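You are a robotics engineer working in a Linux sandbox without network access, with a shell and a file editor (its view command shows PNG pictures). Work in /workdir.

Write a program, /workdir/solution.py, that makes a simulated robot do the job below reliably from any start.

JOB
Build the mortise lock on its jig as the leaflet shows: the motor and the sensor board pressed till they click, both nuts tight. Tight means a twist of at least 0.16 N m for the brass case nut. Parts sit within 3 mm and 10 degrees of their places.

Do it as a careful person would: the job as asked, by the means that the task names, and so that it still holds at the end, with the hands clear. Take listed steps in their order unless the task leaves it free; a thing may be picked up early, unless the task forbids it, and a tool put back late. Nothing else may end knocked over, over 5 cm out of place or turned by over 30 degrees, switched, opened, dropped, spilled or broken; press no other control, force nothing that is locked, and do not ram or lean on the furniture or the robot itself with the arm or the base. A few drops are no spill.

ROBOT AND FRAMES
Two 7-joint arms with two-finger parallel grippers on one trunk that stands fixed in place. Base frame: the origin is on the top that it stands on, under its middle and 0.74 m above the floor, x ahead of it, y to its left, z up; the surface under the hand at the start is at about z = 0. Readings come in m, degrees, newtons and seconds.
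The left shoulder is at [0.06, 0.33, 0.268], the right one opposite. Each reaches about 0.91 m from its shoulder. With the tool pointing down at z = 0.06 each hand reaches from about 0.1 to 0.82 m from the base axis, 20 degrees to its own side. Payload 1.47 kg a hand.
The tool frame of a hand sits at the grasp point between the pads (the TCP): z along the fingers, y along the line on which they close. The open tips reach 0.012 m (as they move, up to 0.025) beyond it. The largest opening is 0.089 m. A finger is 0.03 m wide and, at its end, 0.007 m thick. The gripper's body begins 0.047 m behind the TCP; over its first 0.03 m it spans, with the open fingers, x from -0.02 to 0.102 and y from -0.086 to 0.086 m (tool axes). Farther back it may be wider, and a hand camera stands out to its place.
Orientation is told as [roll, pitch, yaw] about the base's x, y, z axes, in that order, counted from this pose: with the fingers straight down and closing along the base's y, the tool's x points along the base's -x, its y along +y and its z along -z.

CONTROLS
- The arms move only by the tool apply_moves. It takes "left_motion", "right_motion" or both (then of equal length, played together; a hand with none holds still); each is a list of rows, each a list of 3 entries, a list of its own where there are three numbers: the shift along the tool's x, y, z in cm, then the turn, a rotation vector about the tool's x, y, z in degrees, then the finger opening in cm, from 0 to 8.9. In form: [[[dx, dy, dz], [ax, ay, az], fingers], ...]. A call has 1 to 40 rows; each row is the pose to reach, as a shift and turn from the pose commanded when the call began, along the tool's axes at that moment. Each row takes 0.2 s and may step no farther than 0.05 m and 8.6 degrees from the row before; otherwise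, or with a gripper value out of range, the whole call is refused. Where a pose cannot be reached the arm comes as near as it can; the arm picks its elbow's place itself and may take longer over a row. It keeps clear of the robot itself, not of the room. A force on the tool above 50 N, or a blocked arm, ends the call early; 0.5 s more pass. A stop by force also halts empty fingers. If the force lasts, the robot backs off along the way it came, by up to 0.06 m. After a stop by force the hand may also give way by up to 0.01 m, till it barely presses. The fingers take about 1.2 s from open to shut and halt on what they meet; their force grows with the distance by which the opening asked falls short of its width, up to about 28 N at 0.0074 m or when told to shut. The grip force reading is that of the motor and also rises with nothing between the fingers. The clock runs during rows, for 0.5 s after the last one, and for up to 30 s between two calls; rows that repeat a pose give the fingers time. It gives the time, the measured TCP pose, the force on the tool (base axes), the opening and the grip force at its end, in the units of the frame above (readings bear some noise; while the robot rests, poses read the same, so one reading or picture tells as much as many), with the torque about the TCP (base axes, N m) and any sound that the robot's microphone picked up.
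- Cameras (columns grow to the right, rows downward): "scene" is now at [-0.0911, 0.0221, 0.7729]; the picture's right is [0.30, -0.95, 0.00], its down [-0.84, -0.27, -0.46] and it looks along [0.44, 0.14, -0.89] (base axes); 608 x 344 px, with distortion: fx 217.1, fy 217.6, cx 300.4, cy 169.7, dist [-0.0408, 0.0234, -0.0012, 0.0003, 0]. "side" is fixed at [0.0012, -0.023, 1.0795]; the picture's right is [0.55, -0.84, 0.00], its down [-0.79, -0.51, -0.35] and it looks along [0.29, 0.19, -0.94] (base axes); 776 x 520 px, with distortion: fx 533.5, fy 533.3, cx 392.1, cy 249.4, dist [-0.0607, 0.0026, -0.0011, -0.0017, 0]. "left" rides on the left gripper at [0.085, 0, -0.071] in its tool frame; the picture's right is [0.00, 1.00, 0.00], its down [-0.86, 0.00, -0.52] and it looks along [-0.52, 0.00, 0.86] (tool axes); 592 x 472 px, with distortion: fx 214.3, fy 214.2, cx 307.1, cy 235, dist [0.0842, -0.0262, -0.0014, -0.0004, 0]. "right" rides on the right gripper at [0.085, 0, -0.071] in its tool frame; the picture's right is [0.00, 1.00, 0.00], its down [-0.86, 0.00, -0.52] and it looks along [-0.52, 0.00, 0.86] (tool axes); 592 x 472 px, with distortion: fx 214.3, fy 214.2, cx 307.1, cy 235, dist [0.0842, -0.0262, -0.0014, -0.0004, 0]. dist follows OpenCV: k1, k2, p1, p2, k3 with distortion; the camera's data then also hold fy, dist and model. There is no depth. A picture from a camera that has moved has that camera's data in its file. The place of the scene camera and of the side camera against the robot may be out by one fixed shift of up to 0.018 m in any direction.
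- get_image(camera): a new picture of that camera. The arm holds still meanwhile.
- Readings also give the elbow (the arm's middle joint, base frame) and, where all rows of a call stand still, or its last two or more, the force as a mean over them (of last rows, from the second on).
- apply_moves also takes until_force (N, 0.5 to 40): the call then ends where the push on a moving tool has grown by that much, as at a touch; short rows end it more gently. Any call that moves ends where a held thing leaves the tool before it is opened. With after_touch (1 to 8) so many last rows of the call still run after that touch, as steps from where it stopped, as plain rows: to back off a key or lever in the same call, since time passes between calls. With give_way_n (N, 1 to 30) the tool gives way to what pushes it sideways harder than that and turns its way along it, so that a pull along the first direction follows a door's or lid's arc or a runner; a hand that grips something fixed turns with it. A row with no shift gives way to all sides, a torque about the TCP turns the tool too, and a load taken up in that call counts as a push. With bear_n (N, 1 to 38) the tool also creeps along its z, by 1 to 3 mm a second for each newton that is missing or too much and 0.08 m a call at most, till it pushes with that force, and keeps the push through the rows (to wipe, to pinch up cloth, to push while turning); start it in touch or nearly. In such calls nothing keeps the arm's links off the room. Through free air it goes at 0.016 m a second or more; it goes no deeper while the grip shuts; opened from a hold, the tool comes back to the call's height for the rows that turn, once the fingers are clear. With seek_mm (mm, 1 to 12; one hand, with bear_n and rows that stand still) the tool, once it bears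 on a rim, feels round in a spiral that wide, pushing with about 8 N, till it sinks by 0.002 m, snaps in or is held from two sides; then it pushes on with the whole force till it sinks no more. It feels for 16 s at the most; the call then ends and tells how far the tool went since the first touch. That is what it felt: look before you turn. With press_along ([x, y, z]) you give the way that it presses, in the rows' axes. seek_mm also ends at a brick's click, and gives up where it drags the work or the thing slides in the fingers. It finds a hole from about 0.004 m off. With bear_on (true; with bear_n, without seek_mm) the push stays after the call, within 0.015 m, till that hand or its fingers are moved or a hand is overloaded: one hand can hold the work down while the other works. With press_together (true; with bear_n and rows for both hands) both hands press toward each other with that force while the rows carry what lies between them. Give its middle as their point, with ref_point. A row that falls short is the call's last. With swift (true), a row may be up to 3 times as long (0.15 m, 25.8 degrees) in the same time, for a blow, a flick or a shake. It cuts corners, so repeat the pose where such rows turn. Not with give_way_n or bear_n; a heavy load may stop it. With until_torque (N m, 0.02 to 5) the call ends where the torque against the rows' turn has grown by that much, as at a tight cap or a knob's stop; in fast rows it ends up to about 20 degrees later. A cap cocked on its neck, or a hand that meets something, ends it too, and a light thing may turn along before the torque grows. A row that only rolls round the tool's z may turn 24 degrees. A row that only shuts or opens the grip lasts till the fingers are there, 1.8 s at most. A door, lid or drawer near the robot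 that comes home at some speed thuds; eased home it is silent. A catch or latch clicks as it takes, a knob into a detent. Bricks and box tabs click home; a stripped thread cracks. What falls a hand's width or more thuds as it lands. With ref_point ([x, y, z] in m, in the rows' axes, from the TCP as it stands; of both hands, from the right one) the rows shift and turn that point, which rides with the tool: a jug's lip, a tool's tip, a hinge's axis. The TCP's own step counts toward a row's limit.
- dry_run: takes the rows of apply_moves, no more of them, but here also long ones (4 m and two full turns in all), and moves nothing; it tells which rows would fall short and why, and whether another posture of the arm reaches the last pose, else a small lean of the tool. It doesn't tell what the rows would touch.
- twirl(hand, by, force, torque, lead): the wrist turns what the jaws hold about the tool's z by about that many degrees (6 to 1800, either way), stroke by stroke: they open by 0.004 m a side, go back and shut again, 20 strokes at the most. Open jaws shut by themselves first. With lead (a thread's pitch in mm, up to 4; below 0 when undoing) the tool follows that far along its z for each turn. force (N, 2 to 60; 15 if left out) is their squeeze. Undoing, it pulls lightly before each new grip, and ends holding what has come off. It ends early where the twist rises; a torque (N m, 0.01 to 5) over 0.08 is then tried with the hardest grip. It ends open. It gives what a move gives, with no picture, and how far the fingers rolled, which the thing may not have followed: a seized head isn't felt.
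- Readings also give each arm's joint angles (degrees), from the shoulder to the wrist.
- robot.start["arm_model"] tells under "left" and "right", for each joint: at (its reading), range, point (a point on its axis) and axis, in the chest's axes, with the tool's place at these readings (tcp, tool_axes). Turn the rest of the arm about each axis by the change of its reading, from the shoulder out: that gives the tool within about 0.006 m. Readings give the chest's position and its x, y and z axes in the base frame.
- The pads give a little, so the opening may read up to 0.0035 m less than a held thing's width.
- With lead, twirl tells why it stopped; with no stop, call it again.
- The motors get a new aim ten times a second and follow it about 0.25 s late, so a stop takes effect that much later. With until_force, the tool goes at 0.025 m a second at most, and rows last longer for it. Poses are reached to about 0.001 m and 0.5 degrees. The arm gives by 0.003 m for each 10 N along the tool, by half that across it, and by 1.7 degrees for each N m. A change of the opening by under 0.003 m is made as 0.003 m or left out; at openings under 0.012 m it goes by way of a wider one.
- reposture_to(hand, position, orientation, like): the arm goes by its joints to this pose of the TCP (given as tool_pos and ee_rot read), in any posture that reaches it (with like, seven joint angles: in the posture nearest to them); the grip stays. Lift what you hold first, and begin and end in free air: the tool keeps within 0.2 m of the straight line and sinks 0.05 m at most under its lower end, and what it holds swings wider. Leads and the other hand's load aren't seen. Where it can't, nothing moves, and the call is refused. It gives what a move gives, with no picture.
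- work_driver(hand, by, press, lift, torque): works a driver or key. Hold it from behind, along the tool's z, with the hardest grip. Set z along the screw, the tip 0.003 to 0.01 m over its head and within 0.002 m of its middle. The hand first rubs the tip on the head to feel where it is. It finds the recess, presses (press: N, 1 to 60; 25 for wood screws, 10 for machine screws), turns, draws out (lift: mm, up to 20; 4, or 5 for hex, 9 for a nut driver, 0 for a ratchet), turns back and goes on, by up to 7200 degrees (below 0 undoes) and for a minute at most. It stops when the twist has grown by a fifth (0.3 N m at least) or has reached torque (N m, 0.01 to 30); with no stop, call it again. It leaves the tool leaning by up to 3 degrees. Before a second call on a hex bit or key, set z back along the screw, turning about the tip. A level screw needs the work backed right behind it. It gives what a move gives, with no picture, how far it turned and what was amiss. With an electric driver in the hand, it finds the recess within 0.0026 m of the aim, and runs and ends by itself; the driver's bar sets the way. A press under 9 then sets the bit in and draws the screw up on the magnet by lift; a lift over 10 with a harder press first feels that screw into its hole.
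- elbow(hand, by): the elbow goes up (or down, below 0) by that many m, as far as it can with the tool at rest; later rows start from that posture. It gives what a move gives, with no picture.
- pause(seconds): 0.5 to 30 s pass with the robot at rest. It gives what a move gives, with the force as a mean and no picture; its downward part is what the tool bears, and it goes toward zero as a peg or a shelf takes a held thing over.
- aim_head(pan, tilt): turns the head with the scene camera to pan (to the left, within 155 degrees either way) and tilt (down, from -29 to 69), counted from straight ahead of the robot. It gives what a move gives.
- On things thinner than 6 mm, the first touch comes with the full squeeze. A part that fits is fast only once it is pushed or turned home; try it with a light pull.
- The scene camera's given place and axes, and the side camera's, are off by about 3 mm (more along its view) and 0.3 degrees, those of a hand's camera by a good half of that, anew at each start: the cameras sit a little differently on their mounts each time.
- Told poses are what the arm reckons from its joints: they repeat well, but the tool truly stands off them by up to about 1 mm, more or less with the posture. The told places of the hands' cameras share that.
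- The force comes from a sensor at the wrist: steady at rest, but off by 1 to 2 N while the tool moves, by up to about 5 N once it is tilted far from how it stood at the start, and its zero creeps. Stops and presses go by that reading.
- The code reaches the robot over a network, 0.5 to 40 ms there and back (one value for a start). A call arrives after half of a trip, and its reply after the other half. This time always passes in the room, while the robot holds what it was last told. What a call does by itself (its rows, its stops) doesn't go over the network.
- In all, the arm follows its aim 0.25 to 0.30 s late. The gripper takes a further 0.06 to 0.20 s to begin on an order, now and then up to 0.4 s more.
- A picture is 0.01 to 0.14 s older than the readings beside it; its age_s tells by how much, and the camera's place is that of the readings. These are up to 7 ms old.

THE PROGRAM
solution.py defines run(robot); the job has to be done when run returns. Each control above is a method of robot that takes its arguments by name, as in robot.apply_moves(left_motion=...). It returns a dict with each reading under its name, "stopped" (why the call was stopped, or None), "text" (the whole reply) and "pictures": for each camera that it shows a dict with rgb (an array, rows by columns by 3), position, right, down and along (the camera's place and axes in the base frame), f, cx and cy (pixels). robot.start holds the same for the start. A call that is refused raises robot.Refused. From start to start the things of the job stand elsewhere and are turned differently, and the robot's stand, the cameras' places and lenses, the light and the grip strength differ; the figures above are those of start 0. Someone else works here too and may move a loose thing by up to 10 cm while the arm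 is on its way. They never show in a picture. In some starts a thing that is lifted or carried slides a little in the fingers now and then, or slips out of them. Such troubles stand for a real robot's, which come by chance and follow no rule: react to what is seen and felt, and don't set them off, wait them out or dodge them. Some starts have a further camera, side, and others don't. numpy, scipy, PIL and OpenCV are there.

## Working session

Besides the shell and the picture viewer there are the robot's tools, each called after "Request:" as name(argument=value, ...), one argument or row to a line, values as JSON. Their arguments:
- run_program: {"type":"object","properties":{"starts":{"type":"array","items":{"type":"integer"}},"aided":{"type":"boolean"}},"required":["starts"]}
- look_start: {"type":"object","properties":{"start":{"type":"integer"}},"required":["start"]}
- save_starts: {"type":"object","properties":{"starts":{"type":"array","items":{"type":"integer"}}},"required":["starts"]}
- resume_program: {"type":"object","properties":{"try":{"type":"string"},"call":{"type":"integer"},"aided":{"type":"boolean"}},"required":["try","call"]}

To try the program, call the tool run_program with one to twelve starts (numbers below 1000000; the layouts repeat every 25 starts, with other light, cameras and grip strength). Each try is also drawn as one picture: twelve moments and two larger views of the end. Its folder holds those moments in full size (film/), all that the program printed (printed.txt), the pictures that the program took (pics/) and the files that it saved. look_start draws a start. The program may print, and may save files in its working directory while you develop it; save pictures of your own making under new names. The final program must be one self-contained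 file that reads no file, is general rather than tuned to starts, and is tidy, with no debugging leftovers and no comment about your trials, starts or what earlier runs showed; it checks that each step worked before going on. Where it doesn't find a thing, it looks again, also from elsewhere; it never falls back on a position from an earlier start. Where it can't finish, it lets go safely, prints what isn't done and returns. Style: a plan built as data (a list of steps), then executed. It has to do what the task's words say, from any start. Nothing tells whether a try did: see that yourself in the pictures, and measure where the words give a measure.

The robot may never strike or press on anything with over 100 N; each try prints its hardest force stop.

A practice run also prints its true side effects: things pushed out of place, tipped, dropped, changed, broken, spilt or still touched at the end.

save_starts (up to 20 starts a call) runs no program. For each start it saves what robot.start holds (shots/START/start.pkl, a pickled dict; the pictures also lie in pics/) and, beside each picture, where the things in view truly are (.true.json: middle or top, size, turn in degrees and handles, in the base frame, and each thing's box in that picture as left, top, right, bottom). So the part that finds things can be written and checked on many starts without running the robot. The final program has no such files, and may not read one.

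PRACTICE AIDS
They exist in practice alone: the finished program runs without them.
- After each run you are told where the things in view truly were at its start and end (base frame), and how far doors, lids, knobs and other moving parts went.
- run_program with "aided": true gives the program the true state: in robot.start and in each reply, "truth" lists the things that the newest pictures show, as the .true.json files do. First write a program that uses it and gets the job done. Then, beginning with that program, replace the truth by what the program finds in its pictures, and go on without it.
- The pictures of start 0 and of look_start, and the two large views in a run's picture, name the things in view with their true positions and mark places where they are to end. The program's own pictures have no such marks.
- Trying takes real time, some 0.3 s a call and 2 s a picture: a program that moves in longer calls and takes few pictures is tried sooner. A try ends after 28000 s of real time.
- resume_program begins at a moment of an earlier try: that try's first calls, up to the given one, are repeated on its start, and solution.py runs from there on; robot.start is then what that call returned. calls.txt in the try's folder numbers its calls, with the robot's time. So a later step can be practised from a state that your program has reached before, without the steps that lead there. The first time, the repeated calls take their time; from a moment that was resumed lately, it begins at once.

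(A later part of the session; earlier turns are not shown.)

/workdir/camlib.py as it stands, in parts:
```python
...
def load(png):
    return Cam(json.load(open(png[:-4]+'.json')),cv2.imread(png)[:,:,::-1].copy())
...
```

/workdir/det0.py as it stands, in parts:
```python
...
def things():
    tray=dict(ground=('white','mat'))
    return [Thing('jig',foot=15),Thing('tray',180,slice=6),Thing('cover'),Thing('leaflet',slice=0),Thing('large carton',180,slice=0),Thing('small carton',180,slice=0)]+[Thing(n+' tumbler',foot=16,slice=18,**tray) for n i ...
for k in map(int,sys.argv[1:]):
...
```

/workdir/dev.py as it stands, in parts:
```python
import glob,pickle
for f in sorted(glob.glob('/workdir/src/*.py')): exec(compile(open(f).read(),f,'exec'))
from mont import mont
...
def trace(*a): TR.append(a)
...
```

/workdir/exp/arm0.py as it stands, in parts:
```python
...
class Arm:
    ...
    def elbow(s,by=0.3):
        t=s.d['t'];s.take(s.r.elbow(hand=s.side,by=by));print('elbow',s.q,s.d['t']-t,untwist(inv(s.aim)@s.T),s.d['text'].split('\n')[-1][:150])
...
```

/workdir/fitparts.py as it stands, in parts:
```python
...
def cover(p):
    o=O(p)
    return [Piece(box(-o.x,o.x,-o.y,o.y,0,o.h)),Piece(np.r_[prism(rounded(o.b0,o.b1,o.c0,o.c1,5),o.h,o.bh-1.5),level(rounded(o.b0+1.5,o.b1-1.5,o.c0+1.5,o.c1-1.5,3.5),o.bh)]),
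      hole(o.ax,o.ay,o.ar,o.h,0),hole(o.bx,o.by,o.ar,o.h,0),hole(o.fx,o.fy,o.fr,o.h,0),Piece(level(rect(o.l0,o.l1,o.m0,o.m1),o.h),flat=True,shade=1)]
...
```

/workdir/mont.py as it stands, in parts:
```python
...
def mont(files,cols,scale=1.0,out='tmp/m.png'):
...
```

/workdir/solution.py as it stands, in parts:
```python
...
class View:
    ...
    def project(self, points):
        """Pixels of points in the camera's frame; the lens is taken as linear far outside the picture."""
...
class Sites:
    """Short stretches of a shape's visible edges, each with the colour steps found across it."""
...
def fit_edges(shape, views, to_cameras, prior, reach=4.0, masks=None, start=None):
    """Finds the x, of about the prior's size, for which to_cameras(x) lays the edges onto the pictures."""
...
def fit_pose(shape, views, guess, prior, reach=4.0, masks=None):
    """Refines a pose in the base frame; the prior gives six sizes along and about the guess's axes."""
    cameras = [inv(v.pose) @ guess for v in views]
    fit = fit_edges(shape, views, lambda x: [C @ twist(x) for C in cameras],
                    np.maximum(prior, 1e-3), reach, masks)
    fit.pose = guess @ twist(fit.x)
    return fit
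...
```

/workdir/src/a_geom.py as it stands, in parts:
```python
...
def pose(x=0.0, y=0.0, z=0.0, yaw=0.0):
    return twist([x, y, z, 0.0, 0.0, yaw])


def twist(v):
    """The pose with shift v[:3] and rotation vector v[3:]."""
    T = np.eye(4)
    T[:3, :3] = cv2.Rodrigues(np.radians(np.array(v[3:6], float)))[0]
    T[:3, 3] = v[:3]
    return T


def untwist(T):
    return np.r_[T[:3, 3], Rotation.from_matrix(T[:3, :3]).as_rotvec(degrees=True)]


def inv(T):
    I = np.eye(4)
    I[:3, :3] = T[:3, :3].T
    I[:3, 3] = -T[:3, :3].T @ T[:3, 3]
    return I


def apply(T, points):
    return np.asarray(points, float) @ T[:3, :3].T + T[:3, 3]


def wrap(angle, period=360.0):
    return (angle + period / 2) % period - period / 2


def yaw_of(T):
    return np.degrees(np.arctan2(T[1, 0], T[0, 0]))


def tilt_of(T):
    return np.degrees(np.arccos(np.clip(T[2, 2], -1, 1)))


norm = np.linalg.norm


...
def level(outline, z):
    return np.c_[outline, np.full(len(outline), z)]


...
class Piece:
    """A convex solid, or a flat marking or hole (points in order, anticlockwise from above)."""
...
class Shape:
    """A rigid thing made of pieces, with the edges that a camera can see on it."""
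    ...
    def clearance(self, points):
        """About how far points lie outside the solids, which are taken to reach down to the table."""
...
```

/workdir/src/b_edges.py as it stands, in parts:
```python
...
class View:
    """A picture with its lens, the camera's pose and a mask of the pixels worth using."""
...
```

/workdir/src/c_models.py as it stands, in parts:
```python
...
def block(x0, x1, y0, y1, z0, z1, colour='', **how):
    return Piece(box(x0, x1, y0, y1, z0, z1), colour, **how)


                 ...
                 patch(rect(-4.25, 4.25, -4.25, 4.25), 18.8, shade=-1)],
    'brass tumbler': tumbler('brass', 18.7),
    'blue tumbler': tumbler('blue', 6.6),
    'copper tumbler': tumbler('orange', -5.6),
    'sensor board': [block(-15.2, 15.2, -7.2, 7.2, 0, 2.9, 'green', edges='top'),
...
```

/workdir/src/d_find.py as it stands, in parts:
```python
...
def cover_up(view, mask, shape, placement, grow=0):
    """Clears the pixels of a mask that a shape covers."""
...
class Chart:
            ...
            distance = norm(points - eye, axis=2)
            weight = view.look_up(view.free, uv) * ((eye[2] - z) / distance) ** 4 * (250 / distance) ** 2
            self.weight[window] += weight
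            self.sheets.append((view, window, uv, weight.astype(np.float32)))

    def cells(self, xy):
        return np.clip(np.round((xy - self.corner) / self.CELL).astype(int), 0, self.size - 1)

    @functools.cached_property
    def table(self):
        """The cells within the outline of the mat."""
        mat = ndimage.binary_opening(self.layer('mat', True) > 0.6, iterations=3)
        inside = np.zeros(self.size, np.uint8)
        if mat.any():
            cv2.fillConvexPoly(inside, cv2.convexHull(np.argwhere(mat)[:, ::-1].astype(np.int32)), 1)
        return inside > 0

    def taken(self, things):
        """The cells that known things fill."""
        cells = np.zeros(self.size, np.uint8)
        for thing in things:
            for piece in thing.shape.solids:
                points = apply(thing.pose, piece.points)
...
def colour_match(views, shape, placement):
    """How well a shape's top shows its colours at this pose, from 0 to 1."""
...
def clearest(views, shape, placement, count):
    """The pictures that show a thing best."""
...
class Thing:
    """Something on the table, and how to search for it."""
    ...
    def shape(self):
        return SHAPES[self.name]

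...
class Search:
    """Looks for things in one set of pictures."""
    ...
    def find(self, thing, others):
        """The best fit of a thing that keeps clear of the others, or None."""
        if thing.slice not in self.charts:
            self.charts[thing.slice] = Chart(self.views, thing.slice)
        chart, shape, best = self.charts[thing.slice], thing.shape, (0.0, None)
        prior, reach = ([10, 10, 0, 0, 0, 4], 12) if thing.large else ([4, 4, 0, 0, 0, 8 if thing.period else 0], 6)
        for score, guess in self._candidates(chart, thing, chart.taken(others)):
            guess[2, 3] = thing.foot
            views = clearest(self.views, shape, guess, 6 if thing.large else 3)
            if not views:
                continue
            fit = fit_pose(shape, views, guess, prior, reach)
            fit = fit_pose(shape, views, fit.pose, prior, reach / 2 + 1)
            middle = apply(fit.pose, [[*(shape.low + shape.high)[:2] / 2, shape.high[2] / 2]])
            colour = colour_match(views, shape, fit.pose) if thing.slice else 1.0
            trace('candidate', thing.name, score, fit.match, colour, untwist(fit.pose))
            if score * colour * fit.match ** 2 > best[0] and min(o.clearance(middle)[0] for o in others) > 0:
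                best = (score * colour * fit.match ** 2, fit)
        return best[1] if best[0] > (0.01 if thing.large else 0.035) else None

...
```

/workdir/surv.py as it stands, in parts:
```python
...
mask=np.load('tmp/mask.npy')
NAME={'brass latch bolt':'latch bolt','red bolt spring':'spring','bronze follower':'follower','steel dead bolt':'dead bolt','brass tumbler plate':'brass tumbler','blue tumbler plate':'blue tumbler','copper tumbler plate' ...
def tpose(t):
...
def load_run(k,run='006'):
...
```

```bash
cd /workdir && cat > src/e_arm.py <<'EOF'


# ---------------------------------------------------------------- the hands and their moves

DOWN = np.diag([-1.0, 1.0, -1.0, 1.0])
WIDEST = 88.0


def hand_pose(x, y, z, yaw, lean=(0.0, 0.0)):
    """A tool pose with the fingers down; at yaw 0 they close along y and the camera is toward -x."""
    return twist([x, y, z, *lean, 0.0]) @ pose(yaw=yaw) @ DOWN


def split(tool):
    """The position, yaw and lean that make up a tool pose."""
    up = -tool[:3, 2]
    axis = np.array([-up[1], up[0]])
    lean = axis / max(norm(axis), 1e-9) * np.degrees(np.arctan2(norm(axis), up[2]))
    return tool[:3, 3].copy(), yaw_of(twist([0, 0, 0, *-lean, 0]) @ tool @ DOWN), lean


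def raised(tool, rise):
    """The tool drawn back along its fingers until it stands that much higher."""
    return tool @ pose(z=rise / tool[2, 2])


def tip_reach(opening):
    """How far the fingertips reach beyond the TCP."""
    return np.sqrt(55.0 ** 2 - (opening / 2 - 9) ** 2) - 30


def skin(x0, x1, y0, y1, z0, z1, steps, margin):
    """Points on the faces of a box, each with the margin that it needs."""
    axes = [np.linspace(a, b, int(np.ceil((b - a) / s)) + 1) for a, b, s in zip((x0, y0, z0), (x1, y1, z1), steps)]
    grid = np.stack(np.meshgrid(*axes, indexing='ij'), -1)
    outer = np.ones(grid.shape[:3], bool)
    outer[1:-1, 1:-1, :-1] = False
    return level(grid[outer], margin)


# Boxes in the tool's axes; a finger's are counted from the inner edge of its tip.
FINGER = (((-15.2, 15.2, 0, 7, -40, 0), (2.6, 3.5, 10), 0), ((-8, 8, 7, 14.1, -40, -7), (2.7, 2.4, 11), 0),
          ((-12, 12, 0, 24, -55, -35), (6, 6, 20), 1), ((-12, 12, 10, 42, -75, -47), (6, 6, 14), 2))
PALM = (((-21, 21, -52, 52, -77, -47), (7, 7, 30), 3), ((-38, 38, -52, 52, -150, -77), (19, 18, 37), 3),
        ((66, 104, -22, 22, -110, -52), (7, 7, 29), 3), ((-48, 48, -48, 48, -300, -150), (24, 24, 50), 5))
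FINGER_SKIN, PALM_SKIN = (np.concatenate([skin(*b, s, m) for b, s, m in boxes]) for boxes in (FINGER, PALM))
FINGER_SHAPE = Shape([block(*b) for b, _, _ in FINGER])


def finger_poses(opening):
    return [pose(yaw=side) @ pose(0, opening / 2, tip_reach(opening)) for side in (0, 180)]


def hand_skin(opening):
    fingers = [level(apply(T, FINGER_SKIN[:, :3]), FINGER_SKIN[:, 3]) for T in finger_poses(opening)]
    return np.concatenate(fingers + [PALM_SKIN])


class Setback(Exception):
    """Something didn't go as planned; the step can be tried anew."""


class Arm:
    """One arm with its gripper and camera."""

    def __init__(self, robot, side):
        self.robot, self.side = robot, side
        self.base = np.array([60.0, 330.0 if side == 'left' else -330.0])
        self.mount = np.eye(4)          # the camera's measured pose against its told one
        self.held = self.hold = None    # the part in the fingers and its pose in the tool's frame
        self.read(robot.start)
        self.aim, self.gap = self.tool, WIDEST

    def read(self, reply):
        turn = np.eye(4)
        turn[:3, :3] = Rotation.from_euler('xyz', reply[f'{self.side}_ee_rot'], degrees=True).as_matrix()
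        self.tool = pose(*1000 * np.array(reply[f'{self.side}_tool_pos'])) @ turn @ DOWN
        self.opening = 1000 * reply[f'{self.side}_opening']
        self.force = np.array(reply[f'{self.side}_ft_force'])
        self.reply = reply
        return reply

    def polar(self, point):
        """A point's distance and bearing from the arm's column."""
        offset = point[:2] - self.base
        return norm(offset), np.degrees(np.arctan2(offset[1], offset[0]))

    def at(self, distance, bearing):
        return self.base + distance * np.array([np.cos(np.radians(bearing)), np.sin(np.radians(bearing))])

    def route(self, start, goal, step=40.0, turn=8.0):
        """Poses from start to goal: round the column if the way is long, and within the wrist's range."""
        (p, yaw0, lean0), (q, yaw1, lean1) = split(start), split(goal)
        (r0, a0), (r1, a1) = self.polar(p), self.polar(q)
        yaw0, yaw1 = a0 + (yaw0 - a0) % 360, a1 + (yaw1 - a1) % 360
        curved = norm(q - p) > 120
        length = norm([r1 - r0, max(r0, r1) * np.radians(a1 - a0), q[2] - p[2]]) if curved else norm(q - p)
        count = int(np.ceil(max(length / step, np.hypot(yaw1 - yaw0, norm(lean1 - lean0)) / turn, 1)))
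        poses = []
        for t in np.arange(1, count + 1) / count:
            point = p + (q - p) * t
            if curved:
                point[:2] = self.at(r0 + (r1 - r0) * t, a0 + (a1 - a0) * t)
            poses.append(hand_pose(*point, yaw0 + (yaw1 - yaw0) * t, lean0 + (lean1 - lean0) * t))
        return poses

    def course(self, stops, step=40.0, turn=8.0):
        return [T for a, b in zip([self.aim] + stops, stops) for T in self.route(a, b, step, turn)]

    def rows(self, poses):
        moves = [untwist(inv(self.aim) @ T) for T in poses]
        return {f'{self.side}_motion': [[(m[:3] / 10).tolist(), m[3:].tolist(), self.gap / 10] for m in moves]}

    def reaches(self, stops):
        answer = self.robot.dry_run(**self.rows(self.course(stops, 150, 40)))['text']
        trace('dry', self.side, answer)
        return 'short' not in answer

    def play(self, poses, **guard):
        """Runs through the poses and tells whether a guard ended the move."""
        for first in range(0, len(poses), 40):
            batch = poses[first:first + 40]
            stopped = self.read(self.robot.apply_moves(**self.rows(batch), **guard))['stopped']
            miss = untwist(inv(batch[-1]) @ self.tool)
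            off = norm(miss[:3]) > 5 or norm(miss[3:]) > 3
            self.aim = self.tool if stopped or off else batch[-1] @ twist(0.3 * miss)
            trace('play', self, len(batch), guard, stopped, miss)
            if self.held and self.opening < self.width - 4:
                raise Setback(f'the {self.held.name} left the fingers')
            if guard and stopped:
                return True
            if stopped or (off and not guard):
                raise Setback(f'the {self.side} arm did not get through: {stopped}')
        return False

    def go(self, *stops, step=40.0):
        poses = self.course(list(stops), step)
        self.play(poses + poses[-1:])

    def feel(self, *stops, step=1.5, force=4.0):
        """Creeps along the stops and tells whether something was touched on the way."""
        return self.play(self.course(list(stops), step), until_force=force)

    def set_gap(self, gap):
        if gap != self.gap:
            self.gap = gap
            self.read(self.robot.apply_moves(**self.rows([self.aim])))

    def lift_elbow(self):
        self.read(self.robot.elbow(hand=self.side, by=0.3))

    def picture(self):
        view = View(self.robot.get_image(camera=self.side)['pictures'][self.side])
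        view.arm, view.tool, view.pose = self, self.tool, view.told @ self.mount
        view.free[int(view.centre[1] + 0.78 * view.focal[1]):] = 0
        for finger in finger_poses(self.width if self.held else self.opening):
            cover_up(view, view.free, FINGER_SHAPE, self.tool @ finger, 1 if self.calibrated else 5)
        trace('picture', view)
        return view
EOF
python - <<'EOF'
from surv import *
L=pickle.load(open('runs/004_start0/log.pkl','rb')) if 0 else None
V,tr,J=load_run(9)
ims=[]
for i,w in ((22,88.7),(11,88.7)):
    v=V[i];m=np.ones_like(mask);m[int(v.centre[1] + 0.78 * v.focal[1]):]=0
    for f in finger_poses(w): cover_up(v,m,FINGER_SHAPE,v.tool@f,1)
    im=np.clip(v.rgb*1.5,0,255).astype(np.uint8)[:,:,::-1].copy();cs,_=cv2.findContours(m,cv2.RETR_LIST,cv2.CHAIN_APPROX_NONE);cv2.drawContours(im,cs,-1,(255,0,255),1);ims.append(im)
import os;print(os.listdir('runs/004_start0'),len(hand_skin(20)))
mont(ims,2,1.5,'tmp/m.png')
d=pickle.load(open('shots/0/start.pkl','rb'));print(list(d))
EOF
```

```text
9 right [305.36 169.21  15.    -0.13   0.11 -90.18] [-0.04 -1.12  1.42 -0.1   0.15 -0.06] 0.68
9 left [304.36 169.32  15.    -0.17   0.13 -90.09] [-1.73 -0.54 -0.38  0.04  0.01  0.05] 0.69
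['film', 'calls.txt', 'solution.py', 'printed.txt', 'pics', 'log.pkl', 'film.png'] 1108
['stopped', 'text', 't', 'left_tool_pos', 'left_ee_rot', 'left_ft_force', 'left_moment', 'left_opening', 'left_grip_force', 'left_joint angles', 'left_elbow', 'right_tool_pos', 'right_ee_rot', 'right_ft_force', 'right_moment', 'right_opening', 'right_grip_force', 'right_joint angles', 'right_elbow', 'chest position', 'chest axes', 'head pan, tilt', 'pictures', 'arm_model']
```

View /workdir/tmp/m.png

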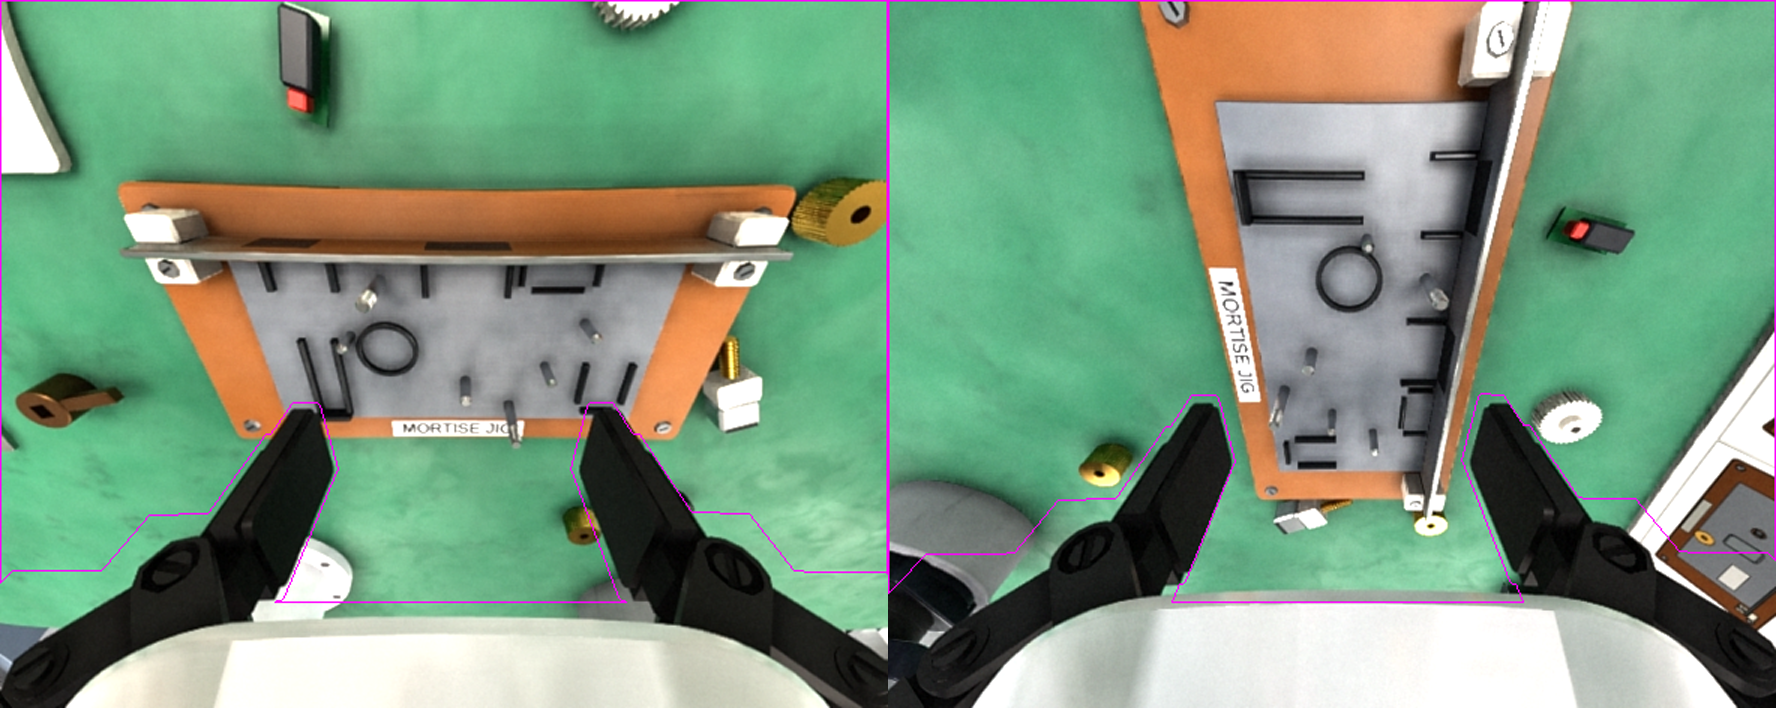

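```bash
cd /workdir && sed -i 's/view.centre\[1\] + 0.78 \* view.focal\[1\]/view.centre[1] + 0.73 * view.focal[1]/' src/e_arm.py && python - <<'EOF'
s=open('src/e_arm.py').read()
s=s.replace('''        self.held = self.hold = None    # the part in the fingers and its pose in the tool's frame
''','''        self.calibrated = False
        self.held = self.hold = None    # the part in the fingers and its pose in the tool's frame
        self.width = 0.0                # the part's width between the pads
''')
open('src/e_arm.py','w').write(s)
EOF
cat > src/f_plan.py <<'EOF'


# ---------------------------------------------------------------- the plan

@dataclass
class Grip:
    """A family of ways to hold a part, in the part's frame; the first of each list is the best."""
    width: float
    tips: tuple                 # heights of the fingertips
    shifts: tuple = (0,)        # places along the fingers' width
    turns: tuple = (90,)        # 90 closes along the part's x, 0 along its y
    centre: tuple = (0, 0)
    squares: bool = True        # whether the pads turn the part square to themselves

    def tools(self):
        """Each tool pose with a cost for its rank."""
        ranked = itertools.product(enumerate(self.tips), enumerate(self.shifts), enumerate(self.turns), (0, 180))
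        for (i, tips), (j, shift), (k, turn), flip in ranked:
            place = pose(*self.centre, 0, turn) @ pose(shift, 0, tips + tip_reach(self.width), flip)
            yield 0.5 * i + 0.15 * j + 0.15 * k, place @ DOWN


@dataclass
class Step:
    """One part and its seat in the jig's frame."""
    part: str
    seat: tuple
    grip: Grip
    drop: float = 0.0           # how far over its seat it is let go, where the fingers can't follow
    shy: float = None           # down to this height it keeps a little off the faceplate
    finish: str = 'set'         # set, press, screw or plug


ROUND = (0, 3, -3, 6, -6)
HUB = Grip(13.8, (11,), ROUND, squares=False)
SLEEVE = Grip(12.9, (10, 13), ROUND, squares=False)
NUT = Grip(23.6, (11, 12.5), squares=False)

PLAN = [
    Step('spring', (-70, -28.3, 0), Grip(10.8, (2.2,), (4, 6)), drop=3.6),
    Step('latch bolt', (-70, 17.2, 0), Grip(24, (6,), (14, 12)), shy=15),
    Step('dead bolt', (4, 4.05, 0), Grip(33.8, (6,), (27.5, 25)), shy=21),
    Step('follower', (*RING, 0), Grip(24.4, (7, 12.5), (3, 0, 6), (0, 15, -15), squares=False)),
    Step('brass tumbler', (4, -5, 4), Grip(21.6, (-1.2,), (-14.5, -12)), drop=1.6),
    Step('blue tumbler', (4, -5, 8), Grip(21.6, (-1.2,), (-14.5,)), drop=1.6),
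    Step('copper tumbler', (4, -5, 12), Grip(25.9, (-1.2,), (-14,), centre=(-2.15, 0)), drop=1.6),
    Step('sensor board', (46, 40.5, 0), Grip(25.2, (7.8,), (-7.9,), centre=(0.3, 0)), shy=14, finish='press'),
    Step('motor', (79, -7.8, 0), Grip(20, (6.5,), (-12, -14, -10)), finish='press'),
    Step('black gear', (*SMALL_PIN, 0), HUB),
    Step('white gear', (*LARGE_PIN, 0), HUB),
    Step('sleeve', (*POSTS[0], 0), SLEEVE),
    Step('sleeve', (*POSTS[1], 0), SLEEVE),
    Step('cover', (0, 0, 4.3), Grip(25.5, (20.3,), (0, 3, -3), centre=(4, -1)), shy=20),
    Step('nut', (*POSTS[0], 22.8), NUT, finish='screw'),
    Step('nut', (*POSTS[1], 22.8), NUT, finish='screw'),
    Step('bar', (*RING, 0), Grip(8, (48,)), finish='plug'),
]


def inventory():
    """All that is searched for, the most distinct things first."""
    on_tray = ('white', 'mat')
    return ([Thing('jig', foot=FLOOR), Thing('tray', 180, 6), Thing('cover'), Thing('leaflet', 360, 0, berth=3),
             Thing('large carton', 180, 0, berth=3), Thing('small carton', 180, 0, berth=3)]
            + [Thing(f'{metal} tumbler', 360, 18, 16, on_tray) for metal in ('brass', 'blue', 'copper')]
            + [Thing('bar', 90, 50, 8, on_tray), Thing('dead bolt', 360, 6), Thing('latch bolt', 360, 6),
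               Thing('motor'), Thing('white gear', 0), Thing('nut', 0), Thing('nut', 0), Thing('follower', 360, 14),
               Thing('black gear', 0), Thing('sensor board'), Thing('spring', 180, 6),
               Thing('sleeve', 0), Thing('sleeve', 0)])


# Where each hand looks over the table from: distance and bearing from its column, and yaw against the bearing.
STATIONS = {
    'right': ((330, 65, 180), (440, 55, 270), (440, 27, 270), (440, 2, 270), (400, 0, 180), (240, 10, 180),
              (250, 48, 180)),
    'left': ((250, 70, 180), (430, 55, 180), (440, 35, 90), (440, 11, 90), (440, -12, 90), (410, -38, 90),
             (420, -15, 180), (240, -45, 180), (230, -5, 180), (240, 35, 180)),
}
LOOKOUT = 220.0
PARKED = {'left': hand_pose(200, 620, 300, -115), 'right': hand_pose(330, -400, 250, 165)}
EOF
cat > src/g_bench.py <<'EOF'


# ---------------------------------------------------------------- what is where, and how to get there

class Bench:
    """Both arms and all that is known about the table."""

    def __init__(self, robot):
        self.robot = robot
        self.arms = [Arm(robot, side) for side in ('right', 'left')]
        self.fixed = [Thing('column', pose=pose(*arm.base), berth=3) for arm in self.arms]
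        self.fixed.append(Thing('pole', pose=pose(), berth=3))
        self.things = inventory()
        self.jig = self.things[0]
        self.fitted = {}                # the parts in the lock, with their poses in the jig's frame
        self.working = None

    def known(self, *apart):
        return [t for t in self.fixed + self.things if t.pose is not None and t not in apart]

    def room(self, arm, tools, opening, apart=(), laden=True):
        """The least gap between the things and the hand with its load, over some tool poses."""
        skin = hand_skin(opening)
        if arm.held and laden:
            load = skin_of(arm.held.shape)
            skin = np.r_[skin, level(apply(arm.hold, load), 0)]
        points = np.concatenate([apply(T, skin[:, :3]) for T in tools])
        margins = np.tile(skin[:, 3], len(tools))
        low = points[:, 2] < 130
        gaps = [(points[:, 2] - margins).min() + 2]
        for thing in self.known(arm.held, *apart):
            near = slice(None) if thing.berth else low
            gaps.append((thing.clearance(points[near]) - margins[near]).min(initial=99) - thing.berth)
        return min(gaps)

    def lifted(self, arm, tool, opening, rise, gap=6.0):
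        """The tool drawn back by at least the rise, until it is in free air."""
        for more in np.arange(0, 300, 8):
            if self.room(arm, [raised(tool, rise + more)], opening) > gap:
                break
        return raised(tool, rise + more)

    def way(self, arm, start, goal, opening):
        """Stops that lead from one free pose to another, as low as the things between allow."""
        ends = self.room(arm, [start, goal], opening)
        for height in (0, 90, 110, 140, 180, 230, 300):
            a, b = (raised(T, max(height - T[2, 3], 0)) for T in (start, goal))
            if self.room(arm, arm.route(a, b, 16, 10), opening) > min(8.0, ends - 1):
                break
        return [T for T, end in ((a, start), (b, goal)) if T[2, 3] > end[2, 3] + 1] + [goal]

    def travel(self, arm, goal):
        self.take_turn(arm)
        before = arm.wrist(arm.aim)
        arm.go(*self.way(arm, arm.aim, goal, arm.span))
        if abs(arm.wrist(goal) - before) > 40:
            arm.lift_elbow()

    def take_turn(self, arm):
        """Parks the other arm, so that only one is over the table."""
        if self.working not in (None, arm):
            self.travel(self.working, PARKED[self.working.side])
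        self.working = arm

    def look(self, arm, *tools):
        views = []
        for tool in tools:
            self.travel(arm, tool)
            views.append(arm.picture())
            for thing in self.known():
                if thing.berth:
                    cover_up(views[-1], views[-1].free, thing.shape, thing.pose, 2)
        return views

    def survey(self):
        """Looks over the whole table, finds everything and calibrates both cameras on the jig."""
        for arm in self.arms[::-1]:
            arm.go(pose(z=20) @ arm.aim)
        self.arms[1].go(PARKED['left'])
        views = []
        for arm in self.arms:
            for distance, bearing, yaw in STATIONS[arm.side]:
                views += self.look(arm, hand_pose(*arm.at(distance, bearing), LOOKOUT, bearing + yaw))
        search = Search(views)
        for thing in self.things:
            fit = search.find(thing, self.known())
            trace('found', thing, fit)
            if fit:
                thing.pose = fit.pose
        if self.jig.pose is None:
            raise Setback('the jig is not to be seen')
        for arm in self.arms[::-1]:
            self.calibrate(arm)
        for view in views:
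            view.pose = view.told @ view.arm.mount
        for thing in self.things:
            if thing.pose is not None:
                best = clearest(views, thing.shape, thing.pose, 6 if thing.large else 3)
                fit = fit_pose(thing.shape, best, thing.pose, [2, 2, 0, 0, 0, 3 if thing.period else 0])
                thing.pose = fit.pose
                trace('refound', thing, fit)

    def calibrate(self, arm):
        """Finds how the camera sits on the hand from pictures of the jig at three yaws."""
        middle = self.jig.pose[:2, 3]
        bearing = arm.polar(middle)[1]
        tools = [hand_pose(*middle, 75, bearing + yaw) for yaw in (90, 180, 270)]
        views = self.look(arm, *[self.lifted(arm, T, arm.span, 0) for T in tools])
        cameras, fit = [inv(v.told) @ self.jig.pose for v in views], None
        for reach in (10, 6, 3):
            fit = fit_edges(self.jig.shape, views, lambda x: [twist(x[6:]) @ C @ twist(x[:6]) for C in cameras],
                            [3, 3, 0.01, 0.05, 0.05, 1, 2, 2, 2, 0.25, 0.25, 0.25], reach, start=fit and fit.x)
        arm.mount, arm.calibrated = inv(twist(fit.x[6:])), True
        self.jig.pose = self.jig.pose @ twist(fit.x[:6])
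        trace('calibrated', arm, fit, self.jig.pose)

    def see(self, part, views):
        """Measures a loose part in close pictures; tells whether it is about where it was thought to be."""
        prior = [3, 3, 0.7, 0.2, 0.2, 6 if part.period else 0]
        guesses = [part.pose] + [part.pose @ pose(yaw=180)] * ('tumbler' in part.name)
        fits = [fit_pose(part.shape, views, guess, prior, 8) for guess in guesses]
        fit = max(fits, key=lambda f: f.match)
        colour = colour_match(views, part.shape, fit.pose)
        trace('see', part, views, fit, colour)
        if fit.match < 0.3 or colour < 0.35:
            part.pose = None
            return False
        moved = norm(untwist(inv(part.pose) @ fit.pose)[[0, 1, 5]] * [1, 1, 0.3])
        part.pose = fit.pose
        return moved < 6

    def hunt(self, part, near):
        """Searches for a lost part, first around a place and then all over the table."""
        for reach in (260, 2000):
            views = []
            for arm in sorted(self.arms, key=lambda a: a is not self.working):
                for distance, bearing, yaw in STATIONS[arm.side]:
                    if near is None or norm(arm.at(distance, bearing) - near[:2, 3]) < reach:
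                        views += self.look(arm, hand_pose(*arm.at(distance, bearing), LOOKOUT, bearing + yaw))
            fit = views and Search(views).find(part, self.known(part))
            trace('hunted', part, fit)
            if fit:
                part.pose = fit.pose
                return
        raise Setback(f'the {part.name} is not to be seen')

    def see_jig(self, views):
        """Measures the jig in close pictures, with what is fitted or held as cover."""
        pieces = [Piece(apply(T, p.points), edges='none') for part, T in self.fitted.items() for p in part.shape.solids]
        masks = [view.free.copy() for view in views]
        for view, mask in zip(views, masks):
            if view.arm.held:
                cover_up(view, mask, view.arm.held.shape, view.tool @ view.arm.hold, 3)
        shape = Shape(self.jig.shape.pieces + pieces)
        fit = fit_pose(shape, views, pose(*self.jig.pose[:2, 3], FLOOR, yaw_of(self.jig.pose)),
                       [2, 2, 1, 0.15, 0.15, 0.5], 6, masks)
        trace('jig', shape, views, fit)
        if fit.match < 0.3:
            raise Setback('the jig does not look as it should')
        self.jig.pose = fit.pose
        for part, T in self.fitted.items():
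            part.pose = fit.pose @ T
EOF
cat > src/h_job.py <<'EOF'


# ---------------------------------------------------------------- carrying out the steps

@dataclass
class Way:
    """How a part is to be taken and set down."""
    cost: float
    arm: Arm
    tool: np.ndarray            # the tool in the part's frame as it lies
    opening: float
    turn: float                 # the part's turn from how it lies to how it is seated, where it is symmetric


def turns_of(part):
    return np.arange(0, 360, part.period or 15)


def tightness(gap):
    return np.inf if gap < 0.2 else 2.0 / min(gap, 5.0) - 0.4


def awkwardness(arm, tool):
    """A cost for how hard a pose is to reach."""
    distance, wrist = arm.polar(tool[:3, 3])[0], arm.wrist(tool)
    end = min(wrist, 360 - wrist)
    if distance > 800 or end < 8:
        return np.inf
    return distance / 400 + max(45 - end, 0) / 15 + max(260 - distance, 0) * max(100 - end, 0) / 2000


class Job(Bench):
    def ways(self, step, part):
        """The ways in which the hand fits both around the part and into the lock, the best first."""
        grip, ways = step.grip, []
        seat = self.jig.pose @ pose(*step.seat) @ pose(z=step.drop)
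        middle = (part.shape.low + part.shape.high) / 2
        for rank, tool in grip.tools():
            rank += 0.3 * (apply(inv(tool), middle)[0] < -3)
            takes, sets = [], []
            for turn in turns_of(part):
                there, here = (T @ pose(yaw=turn) @ tool for T in (seat, part.pose))
                sets.append((tightness(self.room(self.arms[0], [there], grip.width + 4, [part])), there, turn))
                takes.append(min(((tightness(self.room(self.arms[0], [here], grip.width + spare, [part]) - 0.5) + cost,
                                   here, turn, grip.width + spare) for spare, cost in ((10, 0), (5, 0.6))),
                                 key=lambda take: take[0]))
            for arm in self.arms:
                best = [sorted(((option[0] + awkwardness(arm, option[1]), *option[2:]) for option in options))[:2]
                        for options in (takes, sets)]
                for (cost, turn, opening), (more, seat_turn) in itertools.product(*best):
                    ways.append(Way(rank + cost + more, arm, pose(yaw=turn) @ tool, opening, seat_turn - turn))
        return sorted((way for way in ways if way.cost < np.inf), key=lambda way: way.cost)

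    def choose(self, step, part):
        for way in self.ways(step, part)[:12]:
            here = part.pose @ way.tool
            there = self.jig.pose @ pose(*step.seat, way.turn) @ way.tool
            if way.arm.reaches([raised(here, 60), here, raised(here, 60), raised(there, 60), there]):
                trace('way', step, way, here, there)
                return way
        return None

    def two_looks(self, arm, tool, rise):
        """Pictures from straight over a pose and from just before it; the hand ends over the pose."""
        near = self.lifted(arm, tool, arm.span, rise)
        far = self.lifted(arm, near @ pose(x=-65), arm.span, 0)
        if not arm.reaches([far, near]):
            far = raised(near, 60)
        return self.look(arm, far, near)

    def take(self, part, grip, way):
        """Looks at a part closely and grips it; tells whether it was where the way was planned for."""
        arm = way.arm
        self.take_turn(arm)
        arm.set_gap(way.opening)
        if not self.see(part, self.two_looks(arm, part.pose @ way.tool, 30)):
            return False
        goal = upright(part.pose) @ way.tool
        over = raised(goal, arm.aim[2, 3] - goal[2, 3])
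        if arm.feel(over, raised(goal, 6), step=4) or arm.feel(goal):
            if arm.tool[2, 3] > goal[2, 3] + 1.5:
                raise Setback(f'the fingers met something over the {part.name}')
            arm.go(raised(arm.aim, 1.5))
        arm.set_gap(0)
        trace('gripped', arm, grip.width)
        if not -4 < arm.opening - grip.width < 2:
            raise Setback(f'the {part.name} is not rightly between the fingers')
        # The pads centre the part, and square it if it has flat sides.
        slip = untwist(inv(upright(part.pose) @ way.tool) @ arm.tool)
        hold = inv(way.tool @ pose(slip[0], 0, slip[2], 0 if grip.squares else slip[5]))
        arm.held, arm.hold, arm.width = part, hold, grip.width
        self.see_held(arm, arm.picture(), [0.3, 0.3, 0.1, 0.1, 0.1, 1.5 if part.period else 0])
        rest = arm.aim
        arm.go(raised(rest, 8), step=4)
        arm.go(self.lifted(arm, rest, arm.span, 30, 10), step=15)
        return True

    def see_held(self, arm, view, prior):
        """Measures the held part's pose; the prior is given in the tool's axes."""
        middle = apply(arm.hold, (arm.held.shape.low + arm.held.shape.high) / 2) * [0, 0, 1]
        pivot, camera = pose(*middle), inv(view.pose) @ view.tool

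        def hold(x):
            return pivot @ twist(x) @ inv(pivot) @ arm.hold

        fit = fit_edges(arm.held.shape, [view], lambda x: [camera @ hold(x)], np.maximum(prior, 1e-3), 4)
        fit.pose = view.tool @ hold(fit.x)
        trace('held', arm, view, fit)
        arm.hold = hold(fit.x)
        return fit

    def put(self, step, part, way):
        """Carries the held part to its seat and lets it go there."""
        arm = way.arm

        def tool_for(dx, dy, height):
            seat = upright(self.jig.pose) @ pose(step.seat[0] + dx, step.seat[1] + dy, height, way.turn)
            return level_tool(seat @ inv(arm.hold), seat, arm.hold)

        low = step.seat[2] + step.drop
        views = self.two_looks(arm, tool_for(0, 0, low), POST_TOP + 6 - low)
        self.see_jig(views)
        self.see_held(arm, views[-1], [0.3, 0.1, 0.3, 0.1, 1.0, 0.2 if part.period else 0])
        top = (inv(self.jig.pose) @ arm.aim @ arm.hold)[2, 3]
        for dx, dy in ((0, 0), (0, 0), (0.8, 0), (-0.8, 0), (0, -0.8), (0, 0.8)):
            shy = -1.3 if step.shy else 0
            stops = [tool_for(dx, dy + shy, top)]
            if step.shy:
                stops += [tool_for(dx, dy + shy, step.shy + 2), tool_for(dx, dy, step.shy)]
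            touched = arm.feel(*stops, tool_for(dx, dy, low - (0 if step.drop else 1.5)))
            at = untwist(inv(self.jig.pose) @ arm.tool @ arm.hold)
            trace('lowered', arm, step, touched, at)
            if step.finish != 'set' or at[2] < low + 1.5:
                break
            top = max(at[2] + 4, (step.shy or 0) + 2)
            arm.go(raised(arm.aim, top - at[2]))
        else:
            raise Setback(f'the {part.name} does not go into its seat')
        if step.finish == 'screw':
            self.screw(arm)
        if step.finish == 'plug':
            self.plug(arm)
        self.let_go(arm)
        part.pose = self.jig.pose @ pose(*step.seat, way.turn)
        if step.finish == 'press':
            self.press(arm, part)

    def let_go(self, arm):
        arm.held.pose, arm.held = arm.tool @ arm.hold, None
        arm.set_gap(arm.width + 4.5)
        arm.go(raised(arm.aim, 6), step=3)
        arm.go(self.lifted(arm, arm.aim, arm.span, 26), step=15)

    def press(self, arm, part):
        over = arm.aim
        arm.set_gap(0)
        top = part.pose[2, 3] + part.shape.high[2] + tip_reach(0)
        arm.feel(raised(over, top + 6 - over[2, 3]), step=4)
        arm.feel(raised(over, top - 2 - over[2, 3]))
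        trace('note', 'press touch', arm.tool[2, 3] - top, arm.force)
        arm.play([arm.aim] * 15, bear_n=36)
        trace('note', 'pressed', arm.tool[2, 3] - top, arm.force, arm.reply['text'])
        arm.aim = arm.tool
        arm.go(over)
        arm.set_gap(40)

    def screw(self, arm):
        arm.read(self.robot.twirl(hand=arm.side, by=1800, force=15, torque=0.25, lead=1.0))
        trace('note', 'twirled', untwist(inv(self.jig.pose) @ arm.tool @ arm.hold), arm.reply['text'])
        arm.aim, arm.gap = arm.tool, arm.opening

    def plug(self, arm):
        arm.play([arm.aim] * 10, bear_n=8, seek_mm=3)
        trace('note', 'plugged', untwist(inv(self.jig.pose) @ arm.tool @ arm.hold), arm.reply['text'])
        arm.aim = arm.tool

    def check(self, arm, step, part):
        """Tells from pictures whether a part sits in its seat, and notes how."""
        arm.set_gap(max(arm.gap, 50))
        near = arm.aim
        views = self.look(arm, near, self.lifted(arm, near @ pose(x=-65), arm.span, 0))
        fit = fit_pose(part.shape, views, part.pose, [1, 1, 1, 2, 2, 3 if part.period else 0], 5)
        self.fitted[part] = inv(self.jig.pose) @ fit.pose
        self.see_jig(views)
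        self.fitted[part], part.pose = inv(self.jig.pose) @ fit.pose, fit.pose
        trace('check', step, part, views, fit, untwist(self.fitted[part]))
        return True

    def build(self, step):
        loose = [t for t in self.things if t.name == step.part and t not in self.fitted]
        part = loose[0]
        for attempt in range(4):
            trace('step', self, step, attempt)
            if part.pose is None:
                self.hunt(part, last)
            last = part.pose
            way = self.choose(step, part)
            if way is None:
                raise Setback(f'no way to take the {part.name}')
            if self.take(part, step.grip, way):
                self.put(step, part, way)
                if self.check(way.arm, step, part):
                    return
        raise Setback(f'the {part.name} is not fitted')


def run(robot):
    job = Job(robot)
    job.survey()
    for step in PLAN:
        job.build(step)
    job.travel(job.working, PARKED[job.working.side])
EOF
python - <<'EOF'
s=open('src/e_arm.py').read()
s=s.replace('''    def at(self, distance, bearing):''','''    def wrist(self, tool):
        """A pose's yaw against its bearing; the wrist can't turn through 0."""
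        return (split(tool)[1] - self.polar(tool[:3, 3])[1]) % 360

    @property
    def span(self):
        return self.width if self.held else self.gap

    def at(self, distance, bearing):''')
s=s.replace("np.hypot(yaw1 - yaw0, norm(lean1 - lean0)) / turn, 1)))","np.hypot(yaw1 - yaw0, norm(lean1 - lean0)) / turn, 1)))")
s=s.replace('''# Boxes in the tool's axes;''','''@functools.cache
def skin_of(shape):
    """Points on the faces of the box around a shape."""
    return skin(*np.c_[shape.low, shape.high].ravel(), (6, 6, 30), 0)[:, :3]


# Boxes in the tool's axes;''')
s=s.replace("outer[1:-1, 1:-1, :-1] = False","outer[1:-1, 1:-1, 1:-1] = False")
open('src/e_arm.py','w').write(s)
s=open('src/a_geom.py').read()
s=s.replace('''norm = np.linalg.norm
''','''def upright(T):
    return pose(*T[:3, 3], yaw_of(T))


norm = np.linalg.norm
''')
open('src/a_geom.py','w').write(s)
s=open('src/h_job.py').read()
s=s.replace('''            seat = upright(self.jig.pose) @ pose(step.seat[0] + dx, step.seat[1] + dy, height, way.turn)
            return level_tool(seat @ inv(arm.hold), seat, arm.hold)
''','''            seat = self.jig.pose @ pose(step.seat[0] + dx, step.seat[1] + dy, height, way.turn)
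            return upright(seat) @ inv(arm.hold)
''')
open('src/h_job.py','w').write(s)
EOF
cat > exp/devtrace.py <<'EOF'


# ---- development only
import time as _time, pickle as _pickle, os as _os
np.set_printoptions(precision=2, suppress=True, linewidth=220)
_log = open('trace.txt', 'w'); _S = dict(calls=0, pics=0, crops=[], step='survey', truth={}, n=0, t=0)
_NAME={'brass latch bolt':'latch bolt','red bolt spring':'spring','bronze follower':'follower','steel dead bolt':'dead bolt','brass tumbler plate':'brass tumbler','blue tumbler plate':'blue tumbler','copper tumbler plate':'copper tumbler','large white gear':'white gear','small black gear':'black gear','yellow spacer sleeve':'sleeve','mortise case cover':'cover','square handle bar':'bar','brass case nut':'nut','worm drive motor':'motor','bolt sensor board':'sensor board'}
class _Robot:
    def __init__(s, r): s._r = r; s.start = r.start; s.Refused = r.Refused
    def __getattr__(s, k):
        f = getattr(s._r, k)
        def call(**kw):
            d = f(**kw); _S['calls'] += 1
            if 't' in d: _S['t'] = d['t']
            if d.get('truth'): _S['truth'] = d['truth']
            extra = {a: b for a, b in d.items() if a not in s.start and a not in ('truth',)}
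            if extra and k not in ('get_image', 'dry_run'): _p('   extra', k, str(extra)[:300])
            return d
        return call
def _p(*a): print(f"[{_S['calls']} {_S['t']:.0f}s]", *a, file=_log, flush=True)
def _u(T): u = untwist(T); return np.r_[u[:3], tilt_of(T), yaw_of(T)]
def _h(T): p, y, l = split(T); return np.r_[p, y, norm(l)]
def _crop(view, shape, T, text, size=260, pad=14):
    C = inv(view.pose) @ T; s = Sites(view, shape, C, 2.0, spacing=3.0); uv = view.project(apply(C, shape.points))
    x0, y0 = np.clip(uv.min(0) - pad, 0, [view.width - 8, view.height - 8]).astype(int); x1, y1 = np.clip(uv.max(0) + pad, [x0 + 8, y0 + 8], [view.width, view.height]).astype(int)
    k = size / max(x1 - x0, y1 - y0); im = cv2.resize(view.rgb[y0:y1, x0:x1, ::-1].astype(np.uint8), None, fx=k, fy=k, interpolation=cv2.INTER_CUBIC)
    for p in s.uv:
        q = (p - [x0, y0] + 0.5) * k - 0.5; cv2.circle(im, (int(q[0] * 16), int(q[1] * 16)), 10, (255, 0, 255), -1, cv2.LINE_AA, 4)
    out = np.zeros((size + 2, size + 2, 3), np.uint8); out[:im.shape[0], :im.shape[1]] = im
    cv2.putText(out, f'{view.index} {text}', (3, 12), 0, 0.4, (0, 255, 255), 1, cv2.LINE_AA); _S['crops'].append(out)
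def _flush():
    c = _S['crops']
    if c:
        c += [c[0] * 0] * (-len(c) % 7); cv2.imwrite(f"fit_{_S['n']:02d}_{_S['step'].replace(' ', '_')}.jpg", np.vstack([np.hstack(c[i:i + 7]) for i in range(0, len(c), 7)]), [1, 92])
    _S['crops'] = []; _S['n'] += 1
def _true(name, T):
    best = None
    for t in _S['truth']:
        if _NAME.get(t['name']) == name:
            sh = SHAPES[name]; c = apply(T, (sh.low + sh.high) / 2); e = np.r_[c - 1000 * np.array(t['centre']), wrap(yaw_of(T) - t['yaw']), t['tilt']]
            if best is None or norm(e[:2]) < norm(best[:2]): best = e
    return '' if best is None else f'err {best}'
_views = []
def trace(kind, *a):
    if kind == 'picture':
        v = a[0]; _S['pics'] += 1; v.index = _S['pics']
        _views.append(dict(index=v.index, side=v.arm.side, tool=v.tool, told=v.told, mount=v.arm.mount, span=v.arm.span, opening=v.arm.opening, held=v.arm.held and v.arm.held.name, hold=v.arm.hold, focal=v.focal, centre=v.centre, dist=v.dist, truth=_S['truth'], step=_S['step']))
        _pickle.dump(_views, open('views.pkl', 'wb'))
    elif kind == 'play':
        arm, n, guard, stopped, miss = a
        if stopped or norm(miss[:3]) > 1.5 or _os.environ.get('ALL') or True: _p('  play', arm.side, n, guard or '', stopped or '', _h(arm.tool), 'miss', miss[[0, 1, 2, 5]], 'F', arm.force, f'w {arm.opening:.1f}')
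    elif kind == 'dry':
        if 'short' in a[1]: _p('  dry', a[0], a[1][:260].replace('\n', ' '))
    elif kind == 'candidate': _p('   cand', a[0], np.array(a[1:4]), a[4][[0, 1, 5]])
    elif kind in ('found', 'refound', 'hunted'): _p(kind, a[0].name, a[1] and (round(float(a[1].match), 2), _u(a[1].pose)))
    elif kind == 'calibrated': _p(kind, a[0].side, a[1].x[6:], round(a[1].match, 2), untwist(a[2]))
    elif kind == 'see':
        part, views, fit, colour = a; _p('see', part.name, f'm {fit.match:.2f} c {colour:.2f}', _u(fit.pose), 'd', fit.x, _true(part.name, fit.pose))
        for v in views: _crop(v, part.shape, fit.pose, 'see')
    elif kind == 'held':
        arm, v, fit = a; _p('held', f'm {fit.match:.2f} n {fit.length:.0f}', fit.x, _true(arm.held.name, fit.pose)); _crop(v, arm.held.shape, fit.pose, 'held', pad=30)
    elif kind == 'jig':
        shape, views, fit = a; _p('jig', f'm {fit.match:.2f}', untwist(fit.pose)); _crop(views[-1], shape, fit.pose, 'jig')
    elif kind == 'way':
        step, way, here, there = a; _p('way', way.arm.side, f'cost {way.cost:.2f} open {way.opening}', _h(here), _h(there))
    elif kind == 'gripped': _p('gripped', f'{a[0].opening:.1f} of {a[1]}', a[0].force, a[0].reply[a[0].side + '_grip_force'])
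    elif kind == 'lowered': _p('lowered', a[2], a[3] - np.r_[a[1].seat, 0, 0, 0], a[0].force)
    elif kind == 'check':
        step, part, views, fit, u = a; _p('check', part.name, f'm {fit.match:.2f}', u - np.r_[step.seat, 0, 0, 0], _true(part.name, fit.pose))
        for v in views: _crop(v, part.shape, fit.pose, 'check', pad=30)
    elif kind == 'step':
        job, step, attempt = a; _flush(); _S['step'] = step.part; _p('=====', PLAN.index(step), step.part, attempt, f'cpu {_time.process_time():.0f}')
        r = job.robot; job.robot = None
        for arm in job.arms: arm.robot = None
        state = dict(calls=_S['calls'], pics=_S['pics'], index=PLAN.index(step), job={k: v for k, v in job.__dict__.items() if k not in ('things', 'fixed', 'jig', 'fitted', 'arms', 'working')}, things=[t.__dict__ for t in job.things], fitted={job.things.index(t): T for t, T in job.fitted.items()}, arms=[{k: v for k, v in arm.__dict__.items() if k != 'held'} for arm in job.arms], working=job.working and job.arms.index(job.working))
        _pickle.dump(state, open(f"state_{_S['calls']:04d}.pkl", 'wb')); job.robot = r
        for arm in job.arms: arm.robot = r
    else: _p(kind, *a)
_run = run
def run(robot):
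    robot = _Robot(robot)
    try:
        if RESUME:
            st = _pickle.load(open(RESUME, 'rb')); job = Job(robot); _S['calls'] = st['calls']
            job.__dict__.update({k: v for k, v in st['job'].items() if k != 'robot'})
            for t, d in zip(job.things, st['things']): t.__dict__.update(d)
            for arm, d in zip(job.arms, st['arms']): arm.__dict__.update({k: v for k, v in d.items() if k != 'robot'})
            job.fitted = {job.things[i]: T for i, T in st['fitted'].items()}; job.working = None if st['working'] is None else job.arms[st['working']]
            for step in PLAN[st['index']:STOP]: job.build(step)
            job.travel(job.working, PARKED[job.working.side])
        else:
            del PLAN[STOP:]; _run(robot)
    except Exception:
        import traceback; _p(traceback.format_exc()); print(traceback.format_exc()[-600:])
    _flush(); _p('end', f'cpu {_time.process_time():.0f}')
EOF
cat > build.py <<'EOF'
import sys,glob,re
src=''.join(open(f).read() for f in sorted(glob.glob('/workdir/src/*.py')))
if sys.argv[1]=='final':
    src=re.sub(r'^ *trace\(.*\)\n','',src,flags=re.M)
else:
    kw=dict(a.split('=') for a in sys.argv[2:])
    src+=f"\nRESUME={kw.get('resume')!r}\nSTOP={kw.get('stop',99)}\n"+open('/workdir/exp/devtrace.py').read()
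compile(src,'solution.py','exec');open('/workdir/solution.py','w').write(src);print(len(src.splitlines()),'lines')
EOF
python build.py dev
```

```text
1368 lines
```

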